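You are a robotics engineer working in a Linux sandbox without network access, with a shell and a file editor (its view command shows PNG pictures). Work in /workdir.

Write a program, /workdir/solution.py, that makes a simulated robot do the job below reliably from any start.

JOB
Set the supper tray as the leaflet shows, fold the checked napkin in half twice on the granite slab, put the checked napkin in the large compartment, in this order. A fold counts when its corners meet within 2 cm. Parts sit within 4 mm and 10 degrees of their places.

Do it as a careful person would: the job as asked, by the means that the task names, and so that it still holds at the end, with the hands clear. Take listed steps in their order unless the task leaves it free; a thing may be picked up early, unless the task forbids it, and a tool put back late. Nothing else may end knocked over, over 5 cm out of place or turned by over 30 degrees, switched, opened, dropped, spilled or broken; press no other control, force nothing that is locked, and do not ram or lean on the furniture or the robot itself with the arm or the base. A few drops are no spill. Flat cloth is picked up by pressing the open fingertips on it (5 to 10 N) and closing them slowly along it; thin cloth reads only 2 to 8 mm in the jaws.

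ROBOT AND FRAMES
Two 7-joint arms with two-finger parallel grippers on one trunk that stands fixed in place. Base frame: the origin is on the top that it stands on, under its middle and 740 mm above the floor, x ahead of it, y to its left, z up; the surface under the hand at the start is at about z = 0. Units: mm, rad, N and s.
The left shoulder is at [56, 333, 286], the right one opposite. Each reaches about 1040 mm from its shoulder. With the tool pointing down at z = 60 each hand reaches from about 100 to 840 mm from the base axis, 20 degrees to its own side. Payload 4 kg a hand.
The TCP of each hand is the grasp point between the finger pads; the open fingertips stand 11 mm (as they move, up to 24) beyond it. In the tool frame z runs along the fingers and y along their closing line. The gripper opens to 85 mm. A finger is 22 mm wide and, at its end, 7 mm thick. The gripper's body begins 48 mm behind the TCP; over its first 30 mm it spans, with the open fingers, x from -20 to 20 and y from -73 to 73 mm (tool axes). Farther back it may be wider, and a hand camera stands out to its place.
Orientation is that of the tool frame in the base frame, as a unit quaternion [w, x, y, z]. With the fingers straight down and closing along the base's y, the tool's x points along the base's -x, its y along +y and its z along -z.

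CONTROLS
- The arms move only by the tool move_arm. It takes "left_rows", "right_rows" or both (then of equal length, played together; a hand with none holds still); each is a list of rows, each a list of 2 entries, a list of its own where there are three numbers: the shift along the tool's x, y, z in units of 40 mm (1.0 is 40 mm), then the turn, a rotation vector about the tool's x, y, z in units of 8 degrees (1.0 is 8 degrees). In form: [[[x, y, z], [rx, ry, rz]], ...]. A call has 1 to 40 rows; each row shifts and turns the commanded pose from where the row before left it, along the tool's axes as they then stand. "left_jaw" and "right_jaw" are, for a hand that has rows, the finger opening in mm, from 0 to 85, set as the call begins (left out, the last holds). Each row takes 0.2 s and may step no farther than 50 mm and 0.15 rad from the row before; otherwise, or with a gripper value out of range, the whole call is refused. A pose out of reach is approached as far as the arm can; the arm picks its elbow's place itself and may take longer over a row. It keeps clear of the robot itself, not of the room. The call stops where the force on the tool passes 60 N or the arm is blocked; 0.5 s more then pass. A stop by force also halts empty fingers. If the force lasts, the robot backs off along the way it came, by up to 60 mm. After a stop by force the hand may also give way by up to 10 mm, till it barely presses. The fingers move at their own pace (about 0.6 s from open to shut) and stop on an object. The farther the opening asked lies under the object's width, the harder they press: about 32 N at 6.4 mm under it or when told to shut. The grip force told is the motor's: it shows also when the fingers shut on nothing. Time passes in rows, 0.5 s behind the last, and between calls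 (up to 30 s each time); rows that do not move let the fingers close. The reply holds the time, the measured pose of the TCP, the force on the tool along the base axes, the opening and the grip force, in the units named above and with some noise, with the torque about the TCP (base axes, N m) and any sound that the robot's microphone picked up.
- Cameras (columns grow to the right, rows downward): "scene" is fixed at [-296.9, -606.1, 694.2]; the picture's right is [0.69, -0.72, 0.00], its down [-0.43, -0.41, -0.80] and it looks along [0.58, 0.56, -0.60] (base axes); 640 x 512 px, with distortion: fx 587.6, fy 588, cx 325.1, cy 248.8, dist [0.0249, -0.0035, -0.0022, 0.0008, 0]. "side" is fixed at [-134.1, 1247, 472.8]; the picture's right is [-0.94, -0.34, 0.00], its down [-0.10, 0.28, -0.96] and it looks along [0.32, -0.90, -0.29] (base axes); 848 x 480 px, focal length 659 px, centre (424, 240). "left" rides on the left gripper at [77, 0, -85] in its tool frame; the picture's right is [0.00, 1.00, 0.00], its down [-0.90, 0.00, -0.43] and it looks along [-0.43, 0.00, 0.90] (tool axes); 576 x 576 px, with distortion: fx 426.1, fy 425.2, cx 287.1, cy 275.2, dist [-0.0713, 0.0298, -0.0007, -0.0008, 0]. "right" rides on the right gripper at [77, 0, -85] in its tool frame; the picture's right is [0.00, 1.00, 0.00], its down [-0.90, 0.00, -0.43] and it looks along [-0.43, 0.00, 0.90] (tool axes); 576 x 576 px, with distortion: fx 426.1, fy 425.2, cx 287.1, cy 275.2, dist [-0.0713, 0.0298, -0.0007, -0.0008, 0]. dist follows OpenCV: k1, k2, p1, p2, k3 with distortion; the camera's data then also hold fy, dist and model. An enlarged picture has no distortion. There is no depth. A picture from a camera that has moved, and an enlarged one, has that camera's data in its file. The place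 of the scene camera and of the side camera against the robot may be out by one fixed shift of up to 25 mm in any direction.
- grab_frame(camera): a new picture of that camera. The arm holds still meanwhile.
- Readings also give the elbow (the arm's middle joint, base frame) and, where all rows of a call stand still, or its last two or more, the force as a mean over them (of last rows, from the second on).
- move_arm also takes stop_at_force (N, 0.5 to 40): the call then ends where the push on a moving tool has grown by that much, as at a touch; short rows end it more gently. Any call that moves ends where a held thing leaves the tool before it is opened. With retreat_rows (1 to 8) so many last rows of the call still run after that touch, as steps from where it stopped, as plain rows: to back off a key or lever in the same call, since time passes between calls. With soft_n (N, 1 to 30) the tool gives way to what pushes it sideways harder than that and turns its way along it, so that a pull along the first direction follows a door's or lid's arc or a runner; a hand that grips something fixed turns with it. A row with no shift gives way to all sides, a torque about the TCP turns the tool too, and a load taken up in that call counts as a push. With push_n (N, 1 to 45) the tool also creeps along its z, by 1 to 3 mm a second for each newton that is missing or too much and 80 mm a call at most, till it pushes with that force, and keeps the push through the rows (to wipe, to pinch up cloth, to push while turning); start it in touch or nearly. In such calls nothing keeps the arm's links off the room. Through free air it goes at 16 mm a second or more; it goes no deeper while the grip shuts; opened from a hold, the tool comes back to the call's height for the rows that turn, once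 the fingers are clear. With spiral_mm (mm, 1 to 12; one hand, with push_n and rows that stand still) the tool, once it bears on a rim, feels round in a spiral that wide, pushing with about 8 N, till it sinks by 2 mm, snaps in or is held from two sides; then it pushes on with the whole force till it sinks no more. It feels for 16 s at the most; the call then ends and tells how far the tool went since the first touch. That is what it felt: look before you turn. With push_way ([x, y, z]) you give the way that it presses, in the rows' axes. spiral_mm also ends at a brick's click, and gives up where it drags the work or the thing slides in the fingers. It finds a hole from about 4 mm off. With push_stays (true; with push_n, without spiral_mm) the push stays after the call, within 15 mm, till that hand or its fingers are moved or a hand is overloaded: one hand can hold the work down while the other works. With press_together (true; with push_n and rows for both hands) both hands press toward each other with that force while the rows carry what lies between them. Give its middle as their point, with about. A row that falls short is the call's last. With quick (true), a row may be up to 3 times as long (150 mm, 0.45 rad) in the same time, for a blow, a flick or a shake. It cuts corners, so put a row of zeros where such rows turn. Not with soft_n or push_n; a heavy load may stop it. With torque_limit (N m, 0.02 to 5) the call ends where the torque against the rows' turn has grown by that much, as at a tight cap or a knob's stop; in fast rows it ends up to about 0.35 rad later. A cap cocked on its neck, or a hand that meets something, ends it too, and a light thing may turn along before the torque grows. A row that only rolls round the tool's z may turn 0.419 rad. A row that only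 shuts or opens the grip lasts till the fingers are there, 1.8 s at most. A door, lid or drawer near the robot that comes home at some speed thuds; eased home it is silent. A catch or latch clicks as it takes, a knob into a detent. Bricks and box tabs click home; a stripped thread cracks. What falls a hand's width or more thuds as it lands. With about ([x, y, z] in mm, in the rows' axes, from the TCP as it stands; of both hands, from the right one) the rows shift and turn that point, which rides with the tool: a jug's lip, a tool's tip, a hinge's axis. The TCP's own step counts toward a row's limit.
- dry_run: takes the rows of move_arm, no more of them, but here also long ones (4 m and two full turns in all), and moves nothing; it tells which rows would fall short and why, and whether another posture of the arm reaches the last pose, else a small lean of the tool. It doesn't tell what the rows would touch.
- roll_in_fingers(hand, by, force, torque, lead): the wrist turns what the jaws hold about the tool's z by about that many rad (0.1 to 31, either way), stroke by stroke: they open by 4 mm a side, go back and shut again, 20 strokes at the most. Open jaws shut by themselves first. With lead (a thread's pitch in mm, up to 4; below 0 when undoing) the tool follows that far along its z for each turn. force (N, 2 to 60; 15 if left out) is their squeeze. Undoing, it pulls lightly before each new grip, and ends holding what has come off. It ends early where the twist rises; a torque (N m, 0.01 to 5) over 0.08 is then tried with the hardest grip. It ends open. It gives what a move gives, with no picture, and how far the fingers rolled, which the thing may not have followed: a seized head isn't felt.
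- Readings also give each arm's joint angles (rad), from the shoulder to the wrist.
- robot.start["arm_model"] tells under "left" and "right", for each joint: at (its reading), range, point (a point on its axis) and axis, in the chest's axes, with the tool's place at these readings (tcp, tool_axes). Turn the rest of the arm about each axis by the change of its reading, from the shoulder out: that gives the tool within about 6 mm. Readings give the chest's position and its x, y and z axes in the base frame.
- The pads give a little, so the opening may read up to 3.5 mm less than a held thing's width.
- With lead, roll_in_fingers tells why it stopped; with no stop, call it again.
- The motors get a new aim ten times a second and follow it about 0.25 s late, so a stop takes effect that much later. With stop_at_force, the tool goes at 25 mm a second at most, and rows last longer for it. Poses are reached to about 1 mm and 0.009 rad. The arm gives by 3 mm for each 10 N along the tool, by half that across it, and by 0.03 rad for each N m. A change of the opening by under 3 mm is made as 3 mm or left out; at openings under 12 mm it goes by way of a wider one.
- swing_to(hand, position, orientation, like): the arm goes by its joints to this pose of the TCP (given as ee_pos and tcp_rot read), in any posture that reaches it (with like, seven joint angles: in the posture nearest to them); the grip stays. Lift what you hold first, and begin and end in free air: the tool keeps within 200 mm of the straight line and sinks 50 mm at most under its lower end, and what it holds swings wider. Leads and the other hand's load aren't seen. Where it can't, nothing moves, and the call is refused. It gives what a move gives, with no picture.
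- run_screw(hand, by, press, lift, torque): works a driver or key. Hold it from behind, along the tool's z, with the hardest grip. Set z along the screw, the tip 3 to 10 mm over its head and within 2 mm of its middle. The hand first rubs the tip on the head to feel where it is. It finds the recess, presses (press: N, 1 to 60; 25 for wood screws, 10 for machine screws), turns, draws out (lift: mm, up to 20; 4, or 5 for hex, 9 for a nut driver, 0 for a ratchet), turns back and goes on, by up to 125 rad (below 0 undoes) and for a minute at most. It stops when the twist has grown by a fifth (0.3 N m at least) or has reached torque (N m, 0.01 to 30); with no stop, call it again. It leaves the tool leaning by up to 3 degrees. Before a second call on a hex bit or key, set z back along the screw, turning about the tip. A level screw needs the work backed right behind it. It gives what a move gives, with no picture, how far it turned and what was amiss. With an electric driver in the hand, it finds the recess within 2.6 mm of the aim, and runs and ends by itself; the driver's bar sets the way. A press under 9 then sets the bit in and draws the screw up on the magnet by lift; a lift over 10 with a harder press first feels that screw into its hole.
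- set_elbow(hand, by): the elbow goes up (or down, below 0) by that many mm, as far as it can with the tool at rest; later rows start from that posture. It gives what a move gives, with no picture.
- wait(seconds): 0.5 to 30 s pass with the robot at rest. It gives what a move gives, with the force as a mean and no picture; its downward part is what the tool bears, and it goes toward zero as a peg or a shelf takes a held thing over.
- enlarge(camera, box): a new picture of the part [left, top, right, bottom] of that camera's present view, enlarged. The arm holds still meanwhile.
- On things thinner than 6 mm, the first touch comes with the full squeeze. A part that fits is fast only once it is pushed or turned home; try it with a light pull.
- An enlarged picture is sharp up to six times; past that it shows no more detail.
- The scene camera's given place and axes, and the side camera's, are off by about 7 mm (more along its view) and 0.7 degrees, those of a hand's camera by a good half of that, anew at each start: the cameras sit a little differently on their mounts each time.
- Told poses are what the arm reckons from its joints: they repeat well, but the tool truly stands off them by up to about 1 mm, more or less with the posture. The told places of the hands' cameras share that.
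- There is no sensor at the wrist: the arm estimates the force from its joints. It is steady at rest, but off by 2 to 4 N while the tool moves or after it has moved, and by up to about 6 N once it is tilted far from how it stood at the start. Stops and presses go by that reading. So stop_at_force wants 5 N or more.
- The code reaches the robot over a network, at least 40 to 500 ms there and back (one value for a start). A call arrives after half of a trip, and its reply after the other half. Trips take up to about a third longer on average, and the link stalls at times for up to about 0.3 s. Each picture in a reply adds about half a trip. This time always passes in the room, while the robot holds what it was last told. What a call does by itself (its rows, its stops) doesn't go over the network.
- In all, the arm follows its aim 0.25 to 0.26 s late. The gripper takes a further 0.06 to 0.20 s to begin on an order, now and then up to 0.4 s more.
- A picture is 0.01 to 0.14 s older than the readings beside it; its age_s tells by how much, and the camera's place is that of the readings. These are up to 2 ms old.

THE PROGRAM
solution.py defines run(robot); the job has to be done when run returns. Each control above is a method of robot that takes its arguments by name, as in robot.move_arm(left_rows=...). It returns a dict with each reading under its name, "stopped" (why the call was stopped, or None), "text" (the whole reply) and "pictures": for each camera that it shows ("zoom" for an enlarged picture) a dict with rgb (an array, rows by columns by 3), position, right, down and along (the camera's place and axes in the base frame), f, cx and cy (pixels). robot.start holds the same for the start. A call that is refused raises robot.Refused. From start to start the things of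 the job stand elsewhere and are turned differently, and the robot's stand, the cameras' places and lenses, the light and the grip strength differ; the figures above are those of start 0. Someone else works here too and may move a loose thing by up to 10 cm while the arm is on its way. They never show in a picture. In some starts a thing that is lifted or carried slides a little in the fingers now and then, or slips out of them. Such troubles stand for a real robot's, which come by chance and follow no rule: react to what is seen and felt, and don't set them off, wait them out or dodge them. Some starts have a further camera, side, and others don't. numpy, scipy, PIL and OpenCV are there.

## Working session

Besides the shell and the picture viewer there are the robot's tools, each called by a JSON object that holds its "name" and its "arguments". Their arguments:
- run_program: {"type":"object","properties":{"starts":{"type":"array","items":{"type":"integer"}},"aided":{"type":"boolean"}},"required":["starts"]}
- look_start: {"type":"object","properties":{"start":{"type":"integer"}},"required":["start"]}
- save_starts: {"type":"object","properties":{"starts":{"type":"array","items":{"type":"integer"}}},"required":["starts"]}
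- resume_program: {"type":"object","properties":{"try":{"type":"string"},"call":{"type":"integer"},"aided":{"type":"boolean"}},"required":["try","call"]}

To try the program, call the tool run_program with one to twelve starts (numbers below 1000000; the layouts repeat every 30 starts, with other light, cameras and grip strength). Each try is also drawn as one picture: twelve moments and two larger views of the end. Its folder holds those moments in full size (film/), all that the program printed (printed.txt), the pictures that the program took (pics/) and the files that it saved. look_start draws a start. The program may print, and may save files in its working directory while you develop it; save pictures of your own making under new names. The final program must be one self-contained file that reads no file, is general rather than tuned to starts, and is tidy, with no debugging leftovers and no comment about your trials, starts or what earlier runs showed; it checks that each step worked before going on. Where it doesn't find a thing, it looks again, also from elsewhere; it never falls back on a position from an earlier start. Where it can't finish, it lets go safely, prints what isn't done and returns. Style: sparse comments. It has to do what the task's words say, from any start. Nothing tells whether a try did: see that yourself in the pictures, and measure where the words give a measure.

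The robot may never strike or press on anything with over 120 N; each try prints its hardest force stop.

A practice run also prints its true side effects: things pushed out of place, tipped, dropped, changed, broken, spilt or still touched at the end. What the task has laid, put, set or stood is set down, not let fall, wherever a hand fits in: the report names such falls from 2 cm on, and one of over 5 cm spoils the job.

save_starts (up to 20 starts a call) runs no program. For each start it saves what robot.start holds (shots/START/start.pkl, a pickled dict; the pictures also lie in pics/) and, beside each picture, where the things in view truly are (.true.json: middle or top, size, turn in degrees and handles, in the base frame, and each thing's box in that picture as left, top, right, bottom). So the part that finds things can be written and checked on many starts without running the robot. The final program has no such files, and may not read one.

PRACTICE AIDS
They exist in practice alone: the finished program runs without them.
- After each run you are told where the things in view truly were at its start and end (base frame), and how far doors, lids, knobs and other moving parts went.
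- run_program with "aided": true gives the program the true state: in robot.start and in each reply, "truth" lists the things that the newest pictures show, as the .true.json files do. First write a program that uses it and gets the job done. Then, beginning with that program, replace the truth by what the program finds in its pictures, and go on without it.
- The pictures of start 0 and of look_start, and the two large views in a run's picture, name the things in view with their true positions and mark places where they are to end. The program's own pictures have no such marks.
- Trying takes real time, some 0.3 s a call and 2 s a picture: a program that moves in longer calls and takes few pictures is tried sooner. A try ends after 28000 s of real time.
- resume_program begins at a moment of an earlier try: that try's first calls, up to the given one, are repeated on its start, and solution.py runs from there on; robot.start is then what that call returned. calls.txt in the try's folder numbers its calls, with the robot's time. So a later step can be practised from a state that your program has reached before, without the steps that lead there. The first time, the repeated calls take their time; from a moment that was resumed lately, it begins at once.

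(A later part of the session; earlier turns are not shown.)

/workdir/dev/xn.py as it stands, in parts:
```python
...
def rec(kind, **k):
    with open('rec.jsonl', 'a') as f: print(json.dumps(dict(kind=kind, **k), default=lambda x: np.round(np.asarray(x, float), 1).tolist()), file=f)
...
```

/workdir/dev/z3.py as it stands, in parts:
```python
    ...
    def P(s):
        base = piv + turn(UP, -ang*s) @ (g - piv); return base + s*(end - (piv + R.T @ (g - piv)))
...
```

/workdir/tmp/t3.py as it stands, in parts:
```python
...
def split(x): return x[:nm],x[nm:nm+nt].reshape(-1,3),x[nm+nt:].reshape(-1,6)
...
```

```bash
cd /workdir; for n in $(ls runs | cut -d_ -f1 | sort -u); do c=$(ls -d runs/${n}_* | wc -l); echo "$n ($c): $(cat runs/${n}_*/log.txt 2>/dev/null | grep '^LOC' | awk '{print $2}' | sort | uniq -c | sort -rn | head -9 | awk '{printf "%s ", $2}') | $(cat runs/${n}_*/log.txt 2>/dev/null | grep -E '^(LOC )?variant' | head -2 | cut -c1-110 | tr '\n' ';')"; done; ls runs/042_start9723 2>/dev/null || ls runs | tail -3
```

```text
003 (1):  | 
004 (1):  | 
005 (6):  | 
006 (6):  | 
007 (8):  | 
008 (6):  | 
009 (10): grip end c b a  | variant 0 45 45 30 35;variant 0 45 45 60 35;
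010 (12): wiped end b a  | variant (75, 25, 20, 45, 1, 1);variant (75, 25, 40, 45, 1, 1);
011 (10): c b two end  | variant (45, 28, 22, 45, 45) (30, 20, 20, 45, 40);variant (45, 28, 14, 45, 28) (45, 20, 20, 45, 40);
012 (12): held one two  | variant ('roll', 75, 24, 20, 2, 0);variant ('roll', 90, 22, 20, 2, 0);
013 (12): mid held two one lifted end missed  | variant 36 24 75 | 35 0 44 28;variant T 0;
014 (12): two hang one mid held laid gripped end  | variant -15 75 18 | 44 7 | 40 8 42;variant -25 75 18 | 60 7 | 40 8 42;
015 (12): mid held one two grip  | variant ('edge', 0, 0, 58, 10);variant ('edge', 0, -4, 58, 10);
016 (6):  | 
017 (12): missed one mid held  | variant (36, 2, 0, 45) ('edge', 26, 3, 0, 0);variant off 0;
018 (12): swept pinch mid held one final1 two final2 unreachable  | variant (36, 0, 0, -15, 0.96, 8) (38, 1, 0, 45, 12, 45);variant off -0.2;
019 (12): unreachable  | variant (74, 36, 0, 0, 0);variant (74, 38, -1, 0, 0);
020 (12): rub shut held variant one lifted second two unreachable  | LOC variant (74, 36, 0, 0, 0, -15);LOC variant (74, 36, 0, 0, 0, -8);
021 (12): shut held variant one two c-shut c-mid c-held c-end  | LOC variant (0, -8, -15, 0) (16, 22, 1, 30, 0.9, 25, -8) (22, 1, 0);LOC variant (-5, 0, -15, 0) (16, 32, 1, 30, 0.9, 25, -8) (22, 1, 1);
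022 (12): shut variant one mended held c-shut c-held slipped  | LOC variant (0, -15, None, 74, 0, -3) (16, 26, 1, 30, 0.9, 25, -8, -12, -5) (30, 1);LOC variant (-10, -15, None, 74, 0, -3) (16, 32, 0, 30, 0.9, 25, -8, -12, -5) (30, 0);
023 (1):  | 
024 (12): stopped placed gripped down moved calibrated  | 
025 (12): stopped placed gripped down moved calibrated  | 
026 (2): trouble use survey see_tray take stopped moved  | 
027 (8): see_tray moved sits take put spiral use survey stopped  | 
028 (6): sits take moved use survey stopped see_tray spiral refused  | 
029 (2): sits use survey done take stopped spiral  | 
030 (2): vis variant use shut one held  | LOC variant 0 ('c', 16, 32, -2, 'S') (40, 10, 'S');LOC variant 0 ('e', 30, 42, 4, 2, 0) (32, 10, 'S');
031 (6): try vis variant use shut one held stopped  | LOC variant 4;LOC variant 5;
032 (12): shut variant use one held moved two strip laid  | LOC variant A (44, 73) [3, 0, 2, 1];LOC variant B (60, 73) [3, 0, 2, 1];
033 (12): shut vis variant use strip one held two laid  | LOC variant (44, 73) [3, 0, 2, 1];LOC variant (60, 73) [3, 0, 2, 1];
034 (6): try unreachable variant use stopped  | LOC variant 8;LOC variant 13;
035 (12): vis variant use shut one held two strip shut2  | LOC variant {'du': 8, 'dv': -1} (35, 11);LOC variant {'du': 8, 'dv': -1, 'tilts': ((38, 0),), 'hend': 18} (60, 11);
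036 (12): try variant use shut moved  | LOC variant 74 [1, 2, 0, 3];LOC variant 74 [1, 2, 0, 3];
037 (12): variant use moved  | LOC variant {};LOC variant {'tilt2': 0};
038 (1): variant use two shut2 shut one held2 held c-shut  | LOC variant {};
039 (12): use variant shut one held two shut2 held2 c-up  | LOC variant {'mode': 'scoop'};LOC variant {'depth': 40};
040 (12): variant use shut one held refused  | LOC variant {};LOC variant {'quick': 1, 'step': 100, 'n': 6};
041 (2): step use shut one  | 
042 (6): variant use shut-b shut part one held-b stopped  | LOC variant {'f': 3};LOC variant {'f': 4};
042_start9811
042_start9841
042_start9871
```

```bash
cd /workdir; for n in 005 006 007 008 009 010 011; do echo "== $n"; for d in $(ls -d runs/${n}_* | head -12); do (cat $d/log.txt $d/printed.txt 2>/dev/null) | grep -E '^(LOC|variant|final|result|err|end|corners)' | cut -c1-130 | sed 's/, /,/g' | tail -3 | tr '\n' '|'; echo; done; done | cut -c1-300 | head -80
```

```text
== 005






== 006






== 007








== 008






== 009
LOC b [[117,143,19],[308,-8,9],[-8,308,9],[316,316,9]] 44.0 0.9|LOC c [[117,143,19],[308,-8,9],[-8,308,9],[316,316,9]] 44.0 0.9|LOC end [[117,143,19],[308,-8,9],[-8,308,9],[316,316,9]] 44.0 0.9|
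LOC b [[-15,-15,9],[305,-11,9],[-10,307,9],[313,313,9]] 11.0 1.0|LOC c [[-15,-15,9],[305,-11,9],[-10,307,9],[313,313,9]] 11.0 1.0|LOC end [[-15,-15,9],[305,-11,9],[-10,307,9],[313,313,9]] 11.0 1.0|
LOC b [[82,254,35],[335,93,10],[-10,305,9],[314,315,9]] 43.0 0.65|LOC c [[19,287,15],[307,201,10],[-11,309,9],[312,317,9]] 37.0 0.53|LOC end [[12,308,14],[307,201,10],[-11,309,9],[312,317,9]] 37.0 0.54|
LOC b [[4,16,11],[309,-8,9],[-8,309,9],[316,316,9]] 20.0 1.0|LOC c [[4,16,11],[309,-8,9],[-8,309,9],[316,316,9]] 20.0 1.0|LOC end [[4,16,11],[309,-8,9],[-8,309,9],[316,316,9]] 20.0 1.0|
LOC b [[3,3,9],[307,-10,9],[-10,306,9],[314,314,9]] 15.0 1.0|LOC c [[3,3,9],[307,-10,9],[-10,306,9],[314,314,9]] 15.0 1.0|LOC end [[3,3,9],[307,-10,9],[-10,306,9],[314,314,9]] 15.0 1.0|
LOC b [[106,185,59],[307,-6,17],[-9,300,9],[314,317,9]] 59.0 0.79|LOC c [[106,185,59],[307,-6,18],[-9,300,9],[314,317,9]] 59.0 0.79|LOC end [[140,197,16],[308,-7,9],[-9,299,9],[314,317,9]] 44.0 0.8|
LOC b [[110,199,72],[309,-7,17],[-9,297,9],[314,316,9]] 76.0 0.77|LOC c [[109,199,72],[309,-7,18],[-9,297,9],[314,316,9]] 76.0 0.77|LOC end [[135,205,9],[309,-8,10],[-9,297,9],[314,316,9]] 44.0 0.8|
LOC b [[71,173,27],[304,-9,9],[-7,296,9],[316,315,9]] 56.0 0.82|LOC c [[73,175,26],[303,-9,10],[-7,296,9],[316,315,9]] 56.0 0.81|LOC end [[86,175,9],[304,-9,9],[-7,295,9],[316,315,9]] 44.0 0.84|
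LOC b [[82,181,38],[297,-7,9],[-3,302,9],[321,316,9]] 73.0 0.81|LOC c [[80,182,39],[295,-7,9],[-3,302,9],[321,316,9]] 73.0 0.81|LOC end [[100,180,15],[298,-7,9],[-3,302,9],[321,316,9]] 43.0 0.85|
LOC b [[47,172,47],[289,-5,14],[-7,298,9],[316,317,9]] 63.0 0.81|LOC c [[10,259,30],[245,121,23],[-7,298,9],[316,317,9]] 31.0 0.53|LOC end [[13,312,9],[244,121,22],[-8,301,9],[316,317,9]] 28.0 0.53|
== 010
LOC b [[49,216,51],[350,159,9],[-19,300,9],[304,304,9]] 51.0 0.62|LOC end [[-4,280,21],[312,297,9],[-20,301,9],[304,305,9]] 38.0 0.53|LOC wiped [[-4,280,21],[312,297,9],[-20,301,9],[304,305,9]] 38.0 0.53|
LOC b [[69,194,35],[294,98,29],[-16,309,9],[307,300,9]] 60.0 0.61|LOC end [[17,243,52],[259,179,31],[-17,310,9],[306,300,9]] 52.0 0.49|LOC wiped [[55,250,55],[307,294,21],[1,282,9],[291,387,1]] 55.0 0.46|
LOC b [[101,141,17],[336,178,9],[-15,302,9],[308,298,9]] 39.0 0.62|LOC end [[90,177,10],[301,291,10],[-16,303,9],[308,299,9]] 26.0 0.53|LOC wiped [[90,177,10],[301,291,10],[-16,303,9],[308,299,9]] 26.0 0.53|
LOC b [[95,159,22],[308,158,10],[-16,298,9],[308,295,9]] 65.0 0.56|LOC end [[89,192,31],[291,261,10],[-16,298,9],[307,295,9]] 43.0 0.5|LOC wiped [[106,200,31],[307,302,10],[-6,298,9],[315,322,9]] 43.0 0.51|
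LOC b [[126,143,16],[341,131,9],[-11,309,9],[312,299,9]] 50.0 0.66|LOC end [[105,208,10],[302,289,10],[-14,313,9],[310,299,9]] 25.0 0.54|LOC wiped [[106,209,10],[302,294,10],[-14,313,9],[310,305,9]] 25.0 0.54|
LOC b [[105,154,40],[277,99,9],[-16,300,9],[307,294,9]] 60.0 0.59|LOC end [[98,215,25],[290,230,20],[-17,301,9],[307,295,9]] 37.0 0.46|LOC wiped [[122,236,24],[306,299,10],[-9,297,9],[306,362,8]] 37.0 0.47|
LOC b [[98,150,16],[276,84,23],[-18,297,9],[306,298,9]] 54.0 0.61|LOC end [[91,205,10],[283,174,13],[-18,299,9],[306,298,9]] 30.0 0.51|LOC wiped [[123,232,10],[308,294,12],[-15,269,9],[280,387,1]] 32.0 0.49|
LOC b [[81,149,17],[344,176,9],[-15,299,9],[309,303,9]] 53.0 0.63|LOC end [[76,198,10],[313,296,10],[-15,299,9],[308,303,9]] 30.0 0.52|LOC wiped [[83,202,10],[312,318,10],[-15,297,9],[306,324,9]] 30.0 0.52|
LOC b [[86,146,21],[336,198,9],[-14,301,9],[310,303,9]] 66.0 0.62|LOC end [[79,196,10],[311,298,9],[-14,301,9],[310,303,9]] 29.0 0.52|LOC wiped [[79,196,10],[311,298,9],[-14,301,9],[310,303,9]] 29.0 0.52|
LOC b [[88,129,16],[322,199,9],[-9,302,9],[312,299,9]] 65.0 0.63|LOC end [[92,196,10],[312,289,10],[-11,303,9],[312,299,9]] 25.0 0.51|LOC wiped [[99,200,10],[313,308,10],[-11,302,9],[311,318,9]] 26.0 0.52|
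LOC b [[114,168,24],[283,93,27],[-16,298,9],[307,298,9]] 54.0 0.57|LOC end [[101,210,28],[276,188,11],[-16,298,9],[307,298,9]] 41.0 0.49|LOC wiped [[139,244,28],[310,287,10],[0,285,9],[304,388,1]] 41.0 0.47|
LOC b [[112,184,30],[308,207,10],[-17,297,9],[307,298,9]] 54.0 0.56|LOC end [[109,230,10],[304,270,11],[-17,297,9],[307,298,9]] 40.0 0.5|LOC wiped [[117,240,10],[312,298,10],[-14,295,9],[308,326,9]] 39.0 0.5|
== 011
LOC b [[32,309,23],[158,243,18],[-3,325,9],[108,281,28]] 63.0 0.32|LOC c [[15,315,21],[72,261,19],[-17,331,9],[33,312,27]] 61.0 0.27|LOC two [[17,320,13],[73,260,17],[-17,331,9],[25,308,26]] 60.0 0.27|
LOC b [[28,307,22],[118,204,42],[-6,317,9],[114,271,40]] 61.0 0.32|LOC c [[29,312,18],[59,206,12],[-6,317,9],[36,301,41]] 72.0 0.25|LOC two [[29,314,10],[59,204,12],[-6,317,9],[18,301,23]] 67.0 0.27|
LOC b [[32,314,13],[129,184,11],[-2,325,9],[116,284,37]] 70.0 0.34|LOC c [[28,316,12],[122,185,24],[-5,327,9],[44,304,50]] 81.0 0.26|LOC two [[27,315,10],[128,183,10],[-5,327,9],[30,306,21]] 69.0 0.3|
LOC b [[19,297,23],[98,240,23],[-20,324,9],[302,299,11]] 49.0 0.47|LOC c [[19,298,23],[34,244,22],[-20,324,9],[276,305,23]] 42.0 0.4|LOC two [[19,298,23],[32,245,11],[-20,324,9],[276,305,23]] 42.0 0.4|
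LOC b [[-3,1,9],[198,-31,9],[0,319,9],[123,264,48]] 48.0 0.68|LOC c [[-3,1,9],[133,14,9],[-6,319,9],[41,299,39]] 39.0 0.51|LOC two [[-3,1,9],[133,14,9],[-6,319,9],[8,301,24]] 31.0 0.52|
LOC b [[-7,306,25],[149,230,26],[-36,320,9],[104,274,25]] 62.0 0.36|LOC c [[-17,310,24],[14,212,26],[-46,322,9],[29,304,27]] 43.0 0.29|LOC two [[-15,317,19],[15,213,25],[-46,322,9],[23,308,29]] 42.0 0.29|
LOC b [[26,307,26],[118,238,14],[-1,325,9],[102,264,45]] 59.0 0.33|LOC c [[26,309,27],[38,269,17],[-2,326,9],[24,294,45]] 60.0 0.25|LOC two [[27,319,10],[23,274,11],[-2,326,9],[15,318,23]] 57.0 0.26|
LOC b [[27,308,24],[134,146,9],[-10,314,9],[114,277,38]] 66.0 0.32|LOC c [[26,311,22],[99,128,9],[-11,314,9],[40,296,49]] 53.0 0.27|LOC two [[27,316,13],[99,128,10],[-11,314,9],[11,306,21]] 51.0 0.28|
LOC b [[34,309,23],[135,190,10],[-5,307,9],[103,300,49]] 72.0 0.31|LOC c [[33,310,19],[115,176,11],[-6,308,9],[39,298,47]] 58.0 0.26|LOC two [[32,313,11],[115,176,11],[-6,308,9],[8,303,16]] 58.0 0.26|
LOC b [[19,299,10],[118,247,36],[3,326,9],[324,301,9]] 55.0 0.47|LOC c [[17,299,10],[38,288,26],[3,326,9],[282,315,9]] 51.0 0.38|LOC two [[16,300,10],[26,289,25],[3,326,9],[284,315,9]] 50.0 0.38|
```

```bash
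cd /workdir; cat dev/x3.py dev/x4.py dev/x5.py dev/x6.py dev/x7.py | cut -c1-220
```

```text
def run(robot):
    H = Hand(robot, dict(robot.start), 'right'); s = start_no()
    C = nap(H); NL, NR, FR, FL = C; mid = C.mean(0)
    ey = unit(FL-FR); ex = unit(FR-NR)
    # close_dir, height, tilt, second close offset, second height, second tilt
    cd, H1, t1, H2, t2 = {3: (90, 100, 40, 100, 40), 4: (45, 120, 0, 120, 0), 5: (135, 70, 40, 70, 40), 33: (45, 70, 30, 140, 30), 35: (0, 100, 40, 60, 40), 12: (135, 120, 40, 120, 40)}[s]
    g = FR - 12*ex + 12*ey; e = FL - 12*ex - 12*ey
    carry(H, g, e, cd, H1, t1, mid=mid)
    C = overview(H, mid, 'one'); NL, NR, FR, FL = C
    a, b = unit(FR - NR), unit(NL - NR)
    inn = unit(at(a + b, 0))
    g = NR + 17*inn; e = NL + 12*ex - 12*ey
    carry(H, g, e, heading(inn) + (cd - 135), H2, t2, mid=mid, shots=('mid',))
    C = overview(H, mid, 'two')
    zoom_at(H, 'scene', mid + 40*UP, 560)
def run(robot):
    H = Hand(robot, dict(robot.start), 'right'); s = start_no()
    C = nap(H); NL, NR, FR, FL = C; mid = C.mean(0)
    ey = unit(FL-FR); ex = unit(FR-NR)
    if s in (3, 4, 5, 33, 35, 34):
        h, t, jaw = {3: (45, 45, 36), 4: (70, 45, 36), 5: (70, 45, 70), 33: (100, 45, 36), 35: (30, 50, 36), 34: (55, 45, 70)}[s]
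        g = (FR+NR)/2 + (jaw/2-4)*ey; e = (FL+NL)/2 - 10*ey
        run_profile(H, g, e, 88, [(h*0.3, h*0.6, t*0.6), (h*0.9, h, t), (130, h, t), (930, h, t), (1000, 18, t)], jaw=jaw, mid=mid, shots=(2, 3))
    elif s == 27:
        g = mid; e = mid + 300*ey
        run_profile(H, g, e, 88, [(0, 80, 0), (0, 175, 0), (30, 150, 10), (90, 80, 30), (160, 15, 40)], jaw=50, mid=mid, shots=(1, 2))
    elif s == 29:
        g = (FR+FL)/2 - 12*ex; e = g + 300*unit(ey + 0.5*ex)
        run_profile(H, g, e, 88, [(0, 160, 0), (-180, 370, 0), (-140, 300, 0), (100, 25, 0)], jaw=40, mid=mid, shots=(1, 2))
    C = overview(H, mid, 'one')
def run(robot):
    H = Hand(robot, dict(robot.start), 'right'); s = start_no()
    C = nap(H); NL, NR, FR, FL = C; mid = C.mean(0)
    ey = unit(FL-FR); ex = unit(FR-NR)
    cd, jaw, inset, h, t0, t = {3: (88, 20, 7, 45, 0, 55), 4: (88, 14, 4, 50, 0, 55), 5: (88, 28, 4, 45, 0, 55), 33: (-2, 24, 8, 45, 0, 70), 34: (-2, 24, 6, 60, -35, 75), 35: (-2, 16, 4, 35, 0, 70)}[s]
    g = (FR+NR)/2 + inset*ey; e = (FL+NL)/2 - 10*ey
    pts = [(0, 0, t0), (h*0.25, h*0.55, t0 + (t-t0)*0.6), (h*0.9, h, t), (130, h, t), (930, h, t), (1000, 18, min(t, 50))]
    opts = [(0, profile(g, e, tool(yaw), pts)) for yaw in ((cd+90, cd-90) if cd > 45 else (cd-90,))]
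    if cd < 45: opts = [(0, profile(g, e, tool(cd+90), pts))]
    W = opts[best(H, opts)][1]
    goto(H, W, jaw=jaw, safe=130)
    pinch(H, g, W[0][1], jaw, 7, 9.5 + 11*abs(np.sin(np.radians(t0))))
    pic(H)
    H.move(W[1:3], step=15); pic(H); nap(H, 'mid')
    H.move(W[3:4], step=20); nap(H, 'mid')
    H.move(W[4:], step=30)
    H.stay(1, jaw=22)
    p, R = H.pose
    H.move([(p - 25*R[:, 2], R), (p - 25*R[:, 2] + 70*UP, R)], step=25)
    C = overview(H, mid, 'one')
def run(robot):
    H = Hand(robot, dict(robot.start), 'right'); s = start_no()
    C = nap(H); NL, NR, FR, FL = C; mid = C.mean(0)
    K1, K2 = FR, FL; u = unit(K2-K1); v = unit(NR-FR); L = 323
    a, phi0, phi1, h, tilt = [(0, 45, 45, 30, 35), (0, 45, 45, 60, 35), (0, 45, 30, 30, 35), (0, 45, 30, 60, 35), (0, 45, 35, 100, 35),
        (55, 0, 28, 35, 40), (55, 0, 28, 60, 40), (95, 0, 20, 40, 45), (95, 0, 20, 60, 45), (75, 0, 15, 45, 45)][(s//30) % 10]
    log('variant', a, phi0, phi1, h, tilt)
    n0 = np.sin(np.radians(phi0))*u + np.cos(np.radians(phi0))*v
    centre = K1 + a*u + 13*n0
    G = np.array([(centre + 18*n0 - K1) @ u, (centre + 18*n0 - K1) @ v])
    opts = [(0, roll_poses(K1 - 18*n0, u, v, L, G, phi0, phi1, h, tilt, f)) for f in (90, -90)]
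    W = opts[best(H, opts)][1]
    goto(H, W, jaw=36, safe=130)
    pinch(H, centre, W[0][1], 36, 7, 9.5)
    def note(tag):
        t = truth(H, 'checked napkin'); c = np.array(t['own_corners'])
        log('LOC', tag, local(c[[2, 3, 1, 0]], K1, u, v), t['top_z'], t['lies_open'])
    pic(H); note('grip')
    H.move(W[1:5], step=25); zoom_at(H, 'scene', mid + 40*UP, 520); note('a')
    H.move(W[5:8], step=25); zoom_at(H, 'scene', mid + 40*UP, 520); note('b')
    H.move(W[8:], step=25); note('c')
    H.stay(1, jaw=22)
    p, R = H.pose
    H.move([(p - 25*R[:, 2], R), (p - 25*R[:, 2] + 70*UP, R)], step=25)
    C = overview(H, mid, 'one'); note('end')
    log('ERR', int(norm(C[2]-C[1])), int(norm(C[3]-C[0])))
VAR = [(75, 25, 20, 45, 1, 1), (75, 25, 40, 45, 1, 1), (100, 20, 20, 45, 1, 1), (100, 20, 40, 45, 1, 1), (100, 30, 30, 45, 1, 1), (100, 10, 30, 45, 1, 0.6),
       (125, 10, 30, 45, 1, 0.6), (125, 20, 30, 45, 1, 0.8), (125, 20, 45, 45, 1, 0.8), (140, 10, 40, 45, 1, 0.5), (100, 20, 30, 20, 1, 1), (100, 20, 30, 0, 1, 1)]
def setup(C, i):
    NL, NR, FR, FL = C
    K1, K2 = NR, FR; u = unit(K2-K1); v = unit(NL-NR); L = 323
    a, phi1, h, tilt, k, ta = VAR[i]
    centre = K1 + a*u + 13*v
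    return K1, u, v, centre, [(0, roll2(K1 - 18*v, u, v, L, (a, 31), phi1, h, tilt, f, k, ta)) for f in (90, -90)]
def run(robot):
    H = Hand(robot, dict(robot.start), 'right'); s = start_no()
    C = np.array([[209, -635, 9], [202, -959, 9], [525, -972, 9], [532, -649, 9.]]); mid = C.mean(0)
    i = (s//30) % 12; log('variant', VAR[i])
    K1, u, v, centre, opts = setup(C, i)
    W = opts[best(H, opts)][1]
    goto(H, W, jaw=36, safe=130)
    pinch(H, centre, W[0][1], 36, 7, 9.5)
    def note(tag):
        t = truth(H, 'checked napkin'); c = np.array(t['own_corners'])
        log('LOC', tag, local(c[[1, 2, 0, 3]], K1, u, v), t['top_z'], t['lies_open']); return c
    H.move(W[1:4], step=25); zoom_at(H, 'scene', mid + 40*UP, 520); note('a')
    H.move(W[4:7], step=25); zoom_at(H, 'scene', mid + 40*UP, 520); note('b')
    H.move(W[7:], step=25)
    H.stay(1, jaw=22)
    p, R = H.pose
    H.move([(p - 25*R[:, 2], R), (p - 25*R[:, 2] + 70*UP, R)], step=25)
    overview(H, mid, 'one'); c = note('end')
    d = c[3] - c[2]; d[2] = 0
    if norm(d) < 20: d = 20*v
    p = c[2] - 25*u - 20*v
    wipe(H, p, p + d, force=(3, 6)[i % 2])
    overview(H, mid, 'two'); c = note('wiped')
```

```bash
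cd /workdir; for n in 018 022; do echo "== $n"; for d in $(ls -d runs/${n}_* | head -12); do echo "${d##*start} $(cat $d/log.txt | grep -E '^(LOC (one|swept|pinch|mended|final|slipped|shut|two)|pinched)' | sed 's/LOC //; s/\[\[.*\]\] top/top/; s/, /,/g' | cut -c1-90 | tr '\n' '|')"; done; done | cut -c1-520
```

```text
== 018
3601 pinched 2.1|pinch top 23 1.0 [35,-319] [14,-323] sp 458|one top 25 0.53 [7,-1] [-2,7] sp 323|swept top 25 0.53 [7,-1] [-2,7] sp 323|swept top 25 0.53 [7,-1] [-2,7] sp 323|swept top 25 0.53 [7,-1] [-2,7] sp 323|final1 top 25 0.53 [7,-1] [-2,7] sp 323|pinched 2.1|pinch top 26 0.52 [10,6] [-9,-4] sp 311|two top 49 0.37 [25,246] [-9,-3] sp 259|swept top 47 0.36 [23,254] [-10,-3] sp 259|final2 top 47 0.36 [23,254] [-10,-3] sp 259|
3631 pinched 2.4|pinch top 24 1.0 [42,-317] [16,-323] sp 457|one top 31 0.51 [11,-2] [-7,-87] sp 324|swept top 31 0.51 [11,-2] [-7,-87] sp 324|swept top 30 0.5 [15,9] [-11,-80] sp 323|swept top 29 0.47 [11,14] [7,-77] sp 323|final1 top 29 0.47 [11,14] [7,-77] sp 323|pinched 1.6|pinch top 40 0.44 [21,-19] [73,-16] sp 311|two top 50 0.3 [3,237] [72,-12] sp 253|final2 top 50 0.3 [3,237] [72,-12] sp 253|
3661 pinched 2.1|pinch top 28 0.99 [37,-310] [6,-323] sp 456|one top 32 0.5 [51,-82] [-3,-81] sp 332|swept top 32 0.5 [30,12] [-3,-81] sp 332|swept top 35 0.48 [23,21] [-8,-77] sp 328|swept top 29 0.47 [18,25] [14,-74] sp 327|final1 top 29 0.47 [18,25] [14,-74] sp 327|
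3691 pinched 2.9|pinch top 38 0.99 [24,-288] [3,-324] sp 455|one top 30 0.48 [46,-89] [-19,-112] sp 326|swept top 30 0.5 [22,21] [-18,-112] sp 326|swept top 32 0.45 [14,22] [-24,-110] sp 323|swept top 33 0.43 [11,31] [-7,-70] sp 322|final1 top 33 0.43 [11,31] [-7,-70] sp 322|
3721 pinched 2.1|pinch top 26 0.98 [27,-278] [2,-324] sp 456|one top 32 0.49 [74,-84] [-26,-106] sp 323|swept top 31 0.49 [55,-75] [-47,-98] sp 322|swept top 30 0.47 [58,-64] [-53,-85] sp 323|swept top 31 0.46 [58,-64] [-49,-81] sp 323|final1 top 31 0.46 [58,-64] [-49,-81] sp 323|
3751 pinched 2.0|pinch top 24 1.0 [44,-315] [17,-323] sp 457|one top 25 0.53 [6,-2] [-6,11] sp 324|swept top 25 0.53 [6,-2] [-6,11] sp 324|swept top 25 0.55 [5,11] [-7,26] sp 324|swept top 25 0.55 [5,11] [-7,26] sp 324|final1 top 25 0.55 [5,11] [-7,26] sp 324|pinched 2.0|pinch top 31 0.54 [-5,11] [-36,-12] sp 312|two top 50 0.37 [-13,183] [-38,-8] sp 246|swept top 46 0.36 [26,249] [-38,-3] sp 250|final2 top 46 0.36 [26,249] [-38,-3] sp 250|
3781 pinched 1.9|pinch top 23 1.0 [40,-316] [13,-322] sp 457|one top 33 0.5 [9,0] [-5,-71] sp 323|swept top 33 0.5 [9,0] [-5,-71] sp 323|swept top 38 0.45 [7,22] [-26,-58] sp 323|swept top 37 0.43 [0,23] [-7,-63] sp 321|final1 top 37 0.43 [0,23] [-7,-63] sp 321|pinched 1.9|pinch top 41 0.41 [-14,-13] [57,-27] sp 312|two top 51 0.24 [-17,154] [37,-1] sp 215|swept top 50 0.22 [-10,204] [26,5] sp 206|final2 top 50 0.22 [-10,204] [26,5] sp 206|
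3811 pinched 2.0|pinch top 23 1.0 [40,-316] [14,-322] sp 456|one top 25 0.53 [7,-2] [-2,6] sp 323|swept top 25 0.53 [7,-2] [-2,6] sp 323|swept top 25 0.53 [7,-2] [-2,6] sp 323|swept top 25 0.53 [7,-2] [-2,6] sp 323|final1 top 25 0.53 [7,-2] [-2,6] sp 323|pinched 2.0|pinch top 26 0.51 [9,-4] [-8,-5] sp 316|two top 38 0.37 [58,159] [-9,-5] sp 231|swept top 39 0.38 [67,196] [-8,-5] sp 234|final2 top 39 0.38 [67,196] [-8,-5] sp 234|
3841 pinched 2.1|pinch top 23 1.0 [39,-315] [15,-322] sp 456|one top 35 0.5 [6,0] [-16,-90] sp 324|swept top 35 0.5 [6,0] [-16,-90] sp 324|swept top 34 0.5 [7,42] [-29,-72] sp 324|swept top 30 0.49 [-1,43] [-12,-73] sp 321|final1 top 30 0.49 [-1,43] [-12,-73] sp 321|
3871 pinched 2.1|pinch top 24 1.0 [43,-315] [18,-322] sp 457|one top 32 0.5 [9,-2] [-19,-109] sp 323|swept top 32 0.5 [9,-1] [-19,-109] sp 323|swept top 31 0.49 [12,22] [-24,-103] sp 324|swept top 30 0.48 [3,25] [16,-96] sp 318|final1 top 30 0.48 [3,25] [16,-96] sp 318|pinched 5.7|pinch top 30 0.46 [-12,-17] [99,-24] sp 309|two top 48 0.25 [-7,2] [100,-21] sp 111|swept top 45 0.26 [-6,-11] [99,-21] sp 106|final2 top 45 0.26 [-6,-11] [99,-21] sp 106|
3901 pinched 2.0|pinch top 23 1.0 [34,-319] [14,-322] sp 458|one top 25 0.53 [6,-1] [-5,12] sp 324|swept top 25 0.53 [6,-1] [-5,12] sp 324|swept top 25 0.53 [6,-1] [-5,12] sp 324|swept top 25 0.53 [6,-1] [-5,12] sp 324|final1 top 25 0.53 [6,-1] [-5,12] sp 324|pinched 5.2|pinch top 38 0.49 [6,-5] [-13,-4] sp 279|two top 43 0.27 [7,0] [-14,-5] sp 66|swept top 44 0.27 [3,22] [-14,-5] sp 66|final2 top 44 0.27 [3,22] [-14,-5] sp 66|
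3931 pinched 1.9|pinch top 23 1.0 [40,-315] [14,-322] sp 457|one top 31 0.51 [11,-1] [-1,-66] sp 326|swept top 31 0.51 [11,-1] [-1,-66] sp 326|swept top 31 0.51 [11,0] [-1,-66] sp 326|swept top 28 0.5 [10,0] [5,-65] sp 322|final1 top 28 0.5 [10,0] [5,-65] sp 322|pinched 2.3|pinch top 29 0.46 [1,-1] [56,-9] sp 300|two top 52 0.34 [36,231] [60,-5] sp 255|final2 top 52 0.34 [36,231] [60,-5] sp 255|
== 022
5040 pinched 2.0|shut top 26 [19,-305] [0,-323] sp 446 {'gap': 2.0,'t': (38,24)}|one top 30 [-4,-10] [-25,-115] sp 327 |pinched 6.0|mended top 50 [0,-3] [16,-101] sp 218 |
5070 pinched 2.1|shut top 23 [16,-312] [-2,-323] sp 446 {'gap': 2.1,'t': (38,24)}|one top 33 [13,-8] [-90,-232] sp 323 |pinched 0.0|mended top 34 [14,-7] [-97,-224] sp 323 |
5100 pinched 2.0|shut top 24 [14,-312] [-5,-323] sp 448 {'gap': 2.0,'t': (30,30)}|one top 37 [9,-8] [-106,-232] sp 323 |pinched 2.0|mended top 38 [28,3] [21,-155] sp 244 |
5130 pinched 2.0|shut top 26 [21,-317] [-5,-323] sp 448 {'gap': 2.0,'t': (38,24)}|one top 33 [-6,-2] [-62,-165] sp 329 |pinched 3.2|mended top 50 [58,30] [-70,-134] sp 323 |
5160 pinched 1.9|shut top 24 [19,-308] [-1,-323] sp 447 {'gap': 1.9,'t': (38,24)}|one top 38 [3,-4] [-19,-106] sp 323 |pinched 4.0|mended top 53 [-8,-1] [-43,-90] sp 247 |
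5191 pinched 1.9|shut top 23 [17,-310] [-1,-323] sp 446 {'gap': 1.9,'t': (30,30)}|one top 33 [-10,-3] [-56,-158] sp 333 |pinched 1.9|mended top 52 [75,39] [-59,-151] sp 322 |
5223 pinched 2.1|shut top 24 [34,-314] [13,-323] sp 458 {'gap': 2.1,'t': (38,24)}|one top 27 [5,-3] [-8,14] sp 323 |pinched 0.0|shut top 27 [-4,4] [14,-7] sp 323 {'gap': 0.0,'t': (30,30)}|pinched 0.0|shut top 27 [-3,4] [14,-6] sp 322 {'gap': 0.0,'t': (30,30)}|
5253 pinched 2.2|shut top 25 [29,-320] [6,-323] sp 455 {'gap': 2.2,'t': (38,18)}|one top 29 [4,-50] [-12,-44] sp 325 |pinched 5.0|slipped|mended top 29 [3,-48] [-14,-42] sp 323 |pinched 3.6|mended top 53 [41,-10] [2,-22] sp 205 |
5283 pinched 2.0|shut top 24 [29,-318] [9,-324] sp 456 {'gap': 2.0,'t': (38,18)}|one top 28 [10,-68] [-15,14] sp 323 |pinched 2.0|mended top 43 [1,-21] [2,10] sp 226 |pinched 0.0|shut top 44 [-20,6] [10,0] sp 230 {'gap': 0.0,'t': (38,24)}|pinched 0.0|shut top 43 [-20,7] [10,0] sp 231 {'gap': 0.0,'t': (38,30)}|
5311 pinched 2.0|shut top 23 [19,-321] [-4,-323] sp 452 {'gap': 2.0,'t': (22,22)}|one top 40 [-4,3] [-51,-158] sp 327 |pinched 7.2|mended top 45 [22,17] [-52,-204] sp 319 |
5343 pinched 1.9|shut top 24 [31,-315] [14,-323] sp 458 {'gap': 1.9,'t': (38,24)}|one top 27 [16,-68] [-8,14] sp 323 |pinched 3.5|mended top 38 [21,-8] [9,1] sp 258 |pinched 0.0|shut top 37 [-5,22] [2,9] sp 263 {'gap': 0.0,'t': (38,30)}|pinched 0.0|shut top 36 [-3,22] [2,9] sp 265 {'gap': 0.0,'t': (38,30)}|
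5371 pinched 2.1|shut top 23 [17,-313] [-1,-323] sp 448 {'gap': 2.1,'t': (30,30)}|one top 42 [-4,0] [-51,-154] sp 327 |pinched 3.9|mended top 50 [-7,0] [-2,-141] sp 176 |
```

```bash
cd /workdir; cat dev/x16.py | cut -c1-250 | head -70
```

```text
# a, jaw, over, hd0, still
G1 = [(74, 36, 0, 0, 0), (74, 38, -1, 0, 0), (84, 36, 0, 0, 0), (74, 38, 0, 0, 1), (60, 38, -1, 12, 0), (74, 38, -1, 10, 0),
      (45, 40, -1, 22, 0), (30, 42, -1, 35, 0), (84, 38, 0, 0, 1), (74, 40, -2, 0, 0), (60, 38, 0, 12, 1), (74, 38, -1, -8, 0)]
BASE = dict(phi=24, short=.96, rise=45, h=20, k=2, last=-15, tilt=38, bulge=0, ymid=0, roll=0, step=25)
def draw(rng, wide=1.0):
    U = rng.uniform
    P = dict(phi=U(17, 31), short=U(.84, 1.04), rise=U(28, 55), h=U(8, 36), k=U(1.0, 2.4), last=U(-24, -2), tilt=U(15, 45), bulge=U(-18, 10), ymid=U(-28, 10), roll=U(-20, 20), step=U(15, 45))
    return {x: BASE[x] + (P[x] - BASE[x])*wide for x in P}
def option(slab): return [1, 2, 0, 3] if slab[1] < -700 else [3, 0, 2, 1] if slab[1] < -400 else [0, 1, 3, 2]
def run(robot):
    hands, slab = setup(robot); H = hands['right']; s = start_no(); i = (s//30) % 12; rng = np.random.default_rng(s)
    a, jaw, over, hd0, still = G1[i]; log('variant', G1[i])
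    O = look_cloth(H, slab, 520, 'flat'); order = option(slab)
    K = own()[order]; u = unit(at(K[1]-K[0], 0)); v = at(K[2]-K[0], 0); v = unit(v - (v @ u)*u)
    F = Fr(K[0], u, v, order); n = F.n(hd0)
    e = at(O.edge(F.P(a, 0), v), 0); inner = e + (jaw + over)*n; m = (inner - F.K1) @ v + 2; aa = (inner - F.K1) @ u
    g = inner - jaw/2*n*(1 - 0.85*still)
    def plan(P, fl, target):
        P['hd0'] = hd0; phi = np.radians(P['phi'])
        D = 2*((161.5 - m)*np.cos(phi) - aa*np.sin(phi))*P['short']
        return track5(roll2(F, g, target + aa*u + (10 - m)*v, D, P), fl, 9.5)
    pre = lambda W: [(W[0][0] + 50*UP, W[0][1])] + W
    b = H.easiest([(0.02*(45 - t), pre(plan(dict(BASE, tilt=t), f, at(K[2], 0) - (12*u + 20*v)*(1 - still))), f) for t in (45, 38, 30, 22) for f in (90, -90)], jaw, spare=('table',))
    fl = b[2]; H.travel(b[1], jaw=jaw)
    if still: pinch2(H, F, inner, F.hd(hd0), fl, jaw, 0, 7, 1, 9.5)
    else: pinch(H, b[1][1], jaw)
    H.picture(); home = H.pose; rec('grip', G=G1[i], gap=H.gap, K=loc(F), top=TRUTH['checked napkin']['top_z'])
    if H.gap < 1.2: log('LOC missed'); return
    best = None
    for trial in range(14):
        for tries in range(60):
            P = draw(rng, 0.15 if trial == 0 and tries < 5 else 1) if trial < 10 or best is None else {x: best[1][x] + 0.12*(y - BASE[x]) for x, y in draw(rng).items()}
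            W = plan(P, fl, at(own()[order[2]], 0))
            if feasible(H, W): break
        else: log('LOC unreachable'); return
        before = loc(F)
        if H.move(W[1:4], step=P['step']): log('LOC slipped'); return
        mid = loc(F); H.move(W[4:], step=P['step']); L = loc(F); err = norm(L[1] - L[3])
        rec('trial', G=G1[i], n=trial, tries=tries, P={x: round(float(y), 2) for x, y in P.items()}, before=before, mid=mid, held=L)
        if best is None or err < best[0]: best = (err, P)
        if trial >= 9 and err < 22: break
        if trial == 13: return
        H.move(W[-2:0:-1] + [(home[0] + 3*UP, home[1])], step=30)
    release(H, v, 0, 9.5)
    O = look_cloth(H, slab + 70*v, 470, 'one', 10.5); K1, K2, K3, K4 = F.note('one'); rec('one', G=G1[i], K=loc(F))
    if norm(K1 - K3) > 30: return
    PV = [(48, -4, 2.0, 7, 1), (53, -4, 2.0, 7, 1), (48, -4, 1.2, 7, 1), (48, -4, 2.8, 7, 1), (42, 2, 1.0, 12, 1), (42, 2, 1.0, 12, 0), (48, -4, 2.0, 12, 1)]
    for trial in range(4):
        jaw, over, dh, force, st = pv = PV[rng.integers(len(PV))]
        K1, K2, K3, K4 = own()[order]; v2 = unit(at(K4-K3, 0)); u2 = unit(-v - (-v @ v2)*v2); G = Fr(K3, u2, v2, order); a = 45
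        e = at(O.edge(G.P(a, 0), v2), 0); inner = e + (jaw + over)*v2; m = jaw + over; off = (e - G.K1) @ v2
        g = inner - jaw/2*v2*(1 - 0.85*st); goal = at((K2 + K4)/2, 0)
        def plan2(t, f):
            D = 2*((161.5 - m - 2)*np.cos(np.radians(20)) - a*np.sin(np.radians(20)))*0.85
            return track5(roll2(G, g, goal + a*u2 + (10 - m - off)*v2, D, dict(BASE, phi=20, h=25, last=-8, tilt=t, hd0=0)), f, 10.5)
        b = H.easiest([(0.02*(45 - t), pre(plan2(t, f)), f) for t in (45, 38, 30, 22) for f in (90, -90)], jaw, spare=('table',))
        if b is None: log('LOC unreachable'); return
        W = b[1]; H.travel(W, jaw=jaw); before = loc(G)
        pinch2(H, G, inner, G.hd(0), b[2], jaw, dh, force, st, 10.5); H.picture(); gap = H.gap; home = H.pose; shut = loc(G)
        H.move([(home[0] + 45*UP + 15*v2, home[1])], step=20); up = loc(G); both = min(up[0, 2], up[2, 2]) > 16
        rec('pinch', V=pv, gap=gap, off=off, before=before, shut=shut, up=up, both=bool(both))
        if both and trial >= 2:
            H.move(W[3:], step=25); held = loc(G); release(H, v2, 0, 10.5)
            look_cloth(H, goal + 80*u2 - 80*v2, 400, 'two', 12); G.note('two'); rec('two', V=pv, held=held, K=loc(G)); return
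        H.move([(home[0] + 4*UP, home[1])], step=20); H.stay(1, jaw=jaw + 10); H.move([(home[0] + 60*UP, home[1])])
        O = look_cloth(H, slab + 70*v, 470, 'again', 10.5)
```

```bash
cd /workdir; python - <<'E'
import json,glob,numpy as np
for d in sorted(glob.glob('runs/019_*')):
    try: R=[json.loads(l) for l in open(d+'/rec.jsonl')]
    except: print(d,'none'); continue
    T=[r for r in R if r['kind']=='trial']
    s=int(d.split('start')[1])
    print(s,s%30,T and T[0]['G'])
    for r in T[:7]:
        b=np.array(r['before']);h=np.array(r['held']);P=r['P']
        print('    bef',b[:,:2].round().astype(int).tolist(),'held',(h[0]-h[2])[:2].round(),(h[1]-h[3])[:2].round(), 'phi%d h%d k%.1f t%d'%(P['phi'],P['h'],P['k'],P['tilt']))
    if s>4100: break
E
```

```text
3963 3 [74, 36, 0, 0, 0]
    bef [[24, -11], [317, -11], [-14, 305], [309, 313]] held [ 15. -71.] [-12.  22.] phi24 h19 k1.9 t38
    bef [[12, -4], [286, 108], [-15, 306], [308, 306]] held [ 16. -72.] [ -41. -134.] phi19 h27 k1.1 t26
    bef [[15, -4], [250, 183], [-15, 306], [308, 302]] held [ 23. -82.] [-76. -78.] phi22 h12 k1.8 t19
    bef [[14, -3], [236, 191], [-14, 305], [308, 299]] held [ 16. -75.] [-86. -79.] phi20 h22 k1.8 t31
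    bef [[13, -2], [237, 187], [-14, 306], [308, 298]] held [ 20. -81.] [-88. -81.] phi27 h26 k1.5 t37
    bef [[35, 40], [233, 186], [-14, 306], [308, 298]] held [ 14. -72.] [-85. -86.] phi30 h35 k2.1 t20
    bef [[33, 40], [238, 184], [-14, 306], [308, 298]] held [ 27. -77.] [-86. -87.] phi18 h30 k1.7 t15
3993 3 [74, 38, -1, 0, 0]
    bef [[18, -12], [317, -12], [-15, 305], [308, 312]] held [ 14. -73.] [-15.  27.] phi23 h20 k1.9 t36
    bef [[50, 58], [288, 106], [-16, 305], [307, 304]] held [ 18. -72.] [-18. -82.] phi27 h23 k2.0 t40
    bef [[60, 60], [289, 92], [-17, 302], [306, 300]] held [ 68. -79.] [ -24. -101.] phi24 h9 k1.8 t18
    bef [[55, 64], [240, 188], [-15, 269], [308, 286]] held [ 41. -74.] [-60. -87.] phi30 h19 k2.0 t36
    bef [[64, 60], [242, 179], [-14, 270], [309, 281]] held [ 16. -72.] [-69. -88.] phi18 h14 k2.2 t17
    bef [[55, 60], [246, 178], [-14, 272], [309, 279]] held [ 24. -62.] [-65. -89.] phi17 h22 k1.7 t23
    bef [[31, 32], [248, 177], [-14, 272], [309, 280]] held [ 28. -52.] [-57. -94.] phi27 h29 k1.2 t38
4023 3 [84, 36, 0, 0, 0]
    bef [[17, -14], [318, -10], [-14, 304], [308, 314]] held [ 28. -86.] [-12.  18.] phi23 h18 k1.9 t34
    bef [[52, 60], [267, 166], [-14, 304], [308, 296]] held [ 33. -90.] [ -50. -104.] phi20 h13 k2.1 t37
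    bef [[62, 60], [262, 168], [-14, 304], [310, 295]] held [ 47. -87.] [ -45. -113.] phi20 h35 k1.9 t18
    bef [[68, 57], [260, 169], [-14, 304], [310, 295]] held [ 39. -87.] [ -50. -110.] phi28 h35 k2.0 t33
    bef [[60, 61], [260, 168], [-14, 303], [310, 294]] held [ 47. -99.] [ -49. -110.] phi18 h31 k1.0 t19
    bef [[62, 59], [261, 166], [-14, 303], [310, 294]] held [ 90. -83.] [ -46. -114.] phi22 h32 k2.4 t17
    bef [[69, 57], [265, 164], [-14, 303], [310, 294]] held [ 64. -93.] [ -49. -120.] phi24 h21 k1.4 t32
4053 3 [74, 38, 0, 0, 1]
    bef [[16, 9], [315, -3], [-7, 322], [315, 321]] held [ 15. -69.] [-10.  22.] phi24 h21 k2.0 t34
    bef [[62, 79], [253, 194], [-8, 320], [314, 306]] held [ 57. -77.] [ -47. -101.] phi29 h17 k1.1 t39
    bef [[52, 79], [258, 188], [-8, 319], [314, 304]] held [ 60. -82.] [ -50. -107.] phi29 h14 k1.2 t33
    bef [[55, 80], [259, 187], [-7, 318], [315, 302]] held [ 33. -77.] [ -49. -108.] phi21 h30 k1.7 t32
    bef [[63, 80], [257, 187], [-8, 318], [315, 300]] held [ 41. -77.] [ -48. -109.] phi30 h23 k2.0 t36
    bef [[52, 85], [256, 185], [-7, 318], [315, 299]] held [ 61. -86.] [ -50. -109.] phi30 h10 k1.8 t40
    bef [[26, 70], [260, 148], [-7, 284], [314, 256]] held [ 21. -68.] [ -49. -109.] phi25 h20 k1.1 t15
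4083 3 [60, 38, -1, 12, 0]
    bef [[15, -6], [316, -12], [-23, 296], [301, 311]] held [ 53. -95.] [-19.  32.] phi24 h20 k1.9 t36
    bef [[24, 53], [302, 94], [-23, 298], [299, 299]] held [ 50. -91.] [-13. -53.] phi27 h12 k1.9 t32
    bef [[22, 51], [204, 192], [-18, 298], [304, 292]] held [ 44. -88.] [-94. -84.] phi28 h19 k2.2 t22
    bef [[19, 43], [202, 181], [-19, 298], [304, 292]] held [ 42. -87.] [-101.  -95.] phi28 h32 k1.3 t24
    bef [[17, 27], [212, 178], [-19, 298], [304, 292]] held [ 44. -75.] [ -98. -101.] phi28 h25 k2.1 t41
    bef [[21, 41], [199, 166], [-19, 298], [304, 292]] held [ 42. -83.] [-122. -122.] phi18 h13 k2.4 t23
    bef [[21, 40], [196, 161], [-20, 298], [304, 292]] held [ 39. -76.] [-122. -123.] phi22 h34 k1.2 t19
4113 3 [74, 38, -1, 10, 0]
    bef [[28, -4], [317, -12], [-15, 305], [307, 311]] held [ 27. -77.] [-6. 22.] phi22 h20 k2.0 t35
    bef [[22, 66], [257, 170], [-18, 300], [305, 298]] held [ 42. -86.] [-51. -97.] phi18 h24 k2.0 t31
    bef [[18, 61], [244, 178], [-18, 302], [306, 296]] held [ 32. -86.] [ -62. -101.] phi24 h19 k1.9 t35
    bef [[25, 65], [248, 175], [-18, 302], [306, 296]] held [ 26. -80.] [ -59. -100.] phi25 h12 k2.0 t22
    bef [[48, 71], [267, 154], [-16, 280], [305, 286]] held [ 28. -72.] [ -46. -116.] phi24 h33 k2.2 t23
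    bef [[24, 68], [267, 153], [-17, 280], [305, 284]] held [ 45. -95.] [ -43. -123.] phi17 h15 k1.7 t18
    bef [[48, 69], [264, 157], [-17, 280], [305, 284]] held [ 36. -88.] [ -44. -122.] phi26 h22 k1.9 t24
```

```bash
cd /workdir; ls -l --time-style=full-iso runs/040_*/mount.pkl runs/040_*/log.txt runs/040_*/pics/000_scene.png 2>/dev/null | awk '{print $7, $9}' | sort | cut -c1-8,19-; d=$(ls -d runs/040_* | head -1); cut -c1-60 $d/log.txt | paste - <(grep -o 'real.*\|^LOC' $d/log.txt) | head -50
```

```text
00:00:00 runs/040_start9001/pics/000_scene.png
00:00:00 runs/040_start9031/pics/000_scene.png
00:00:00 runs/040_start9061/pics/000_scene.png
00:00:00 runs/040_start9091/pics/000_scene.png
00:00:00 runs/040_start9123/pics/000_scene.png
00:00:00 runs/040_start9153/pics/000_scene.png
00:00:00 runs/040_start9181/pics/000_scene.png
00:00:00 runs/040_start9211/pics/000_scene.png
00:00:00 runs/040_start9241/pics/000_scene.png
00:00:00 runs/040_start9271/pics/000_scene.png
00:00:00 runs/040_start9301/pics/000_scene.png
00:00:00 runs/040_start9331/pics/000_scene.png
10:56:22 runs/040_start9301/log.txt
10:56:29 runs/040_start9061/log.txt
10:56:30 runs/040_start9271/log.txt
10:56:34 runs/040_start9091/log.txt
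10:56:42 runs/040_start9211/log.txt
10:56:43 runs/040_start9123/log.txt
10:57:00 runs/040_start9331/log.txt
10:57:05 runs/040_start9241/log.txt
10:57:05 runs/040_start9001/log.txt
10:57:07 runs/040_start9181/log.txt
10:57:15 runs/040_start9153/log.txt
10:57:23 runs/040_start9031/log.txt
LOC variant {}	LOC
8.8 move_arm left {'left_rows': 40} -> [301.4, 734.3, 338.1]	real 8.7
13.3 move_arm left {'left_rows': 19} -> [-43.9, 716.4, 351.9	real 6.1
15.6 move_arm right {'right_rows': 8, 'right_jaw': 85.0} -> 	real 3.2
20.1 move_arm right {'right_rows': 17, 'right_jaw': 85.0} ->	real 4.5
25.2 move_arm right {'right_rows': 20, 'right_jaw': 85.0} ->	real 5.1
LOC use  ('right', array([ 358.3, -435.5,   -0.9]), array([ 	LOC
28.9 move_arm right {'right_rows': 12, 'right_jaw': 85.0} ->	real 3.6
33.2 move_arm right {'right_rows': 12, 'right_jaw': 36.0} ->	real 3.9
34.5 move_arm right {'right_rows': 3} -> [462.5, -671.4, 34.	real 2.9
35.8 move_arm right {'push_n': 6.2, 'right_rows': 3} -> [463	real 4.7
37.9 move_arm right {'push_n': 6.2, 'right_rows': 2, 'right_	real 8.8
LOC shut [1.9] 1-3 [-316, -30] 2-4 [-324, -3] top 23 	LOC
43.9 move_arm right {'right_rows': 26} -> [459.0, -909.1, 39	real 36.1
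LOC held [1.9] 1-3 [-79, -19] 2-4 [-117, 13] top 36 	LOC
45.1 move_arm right {'right_rows': 1, 'right_jaw': 22.0} -> 	real 5.2
46.6 move_arm right {'right_rows': 4} -> [455.1, -911.1, 132	real 4.6
50.0 move_arm right {'right_rows': 10, 'right_jaw': 85.0} ->	real 3.3
LOC one  1-3 [-8, -12] 2-4 [-118, 13] top 36 	LOC
```

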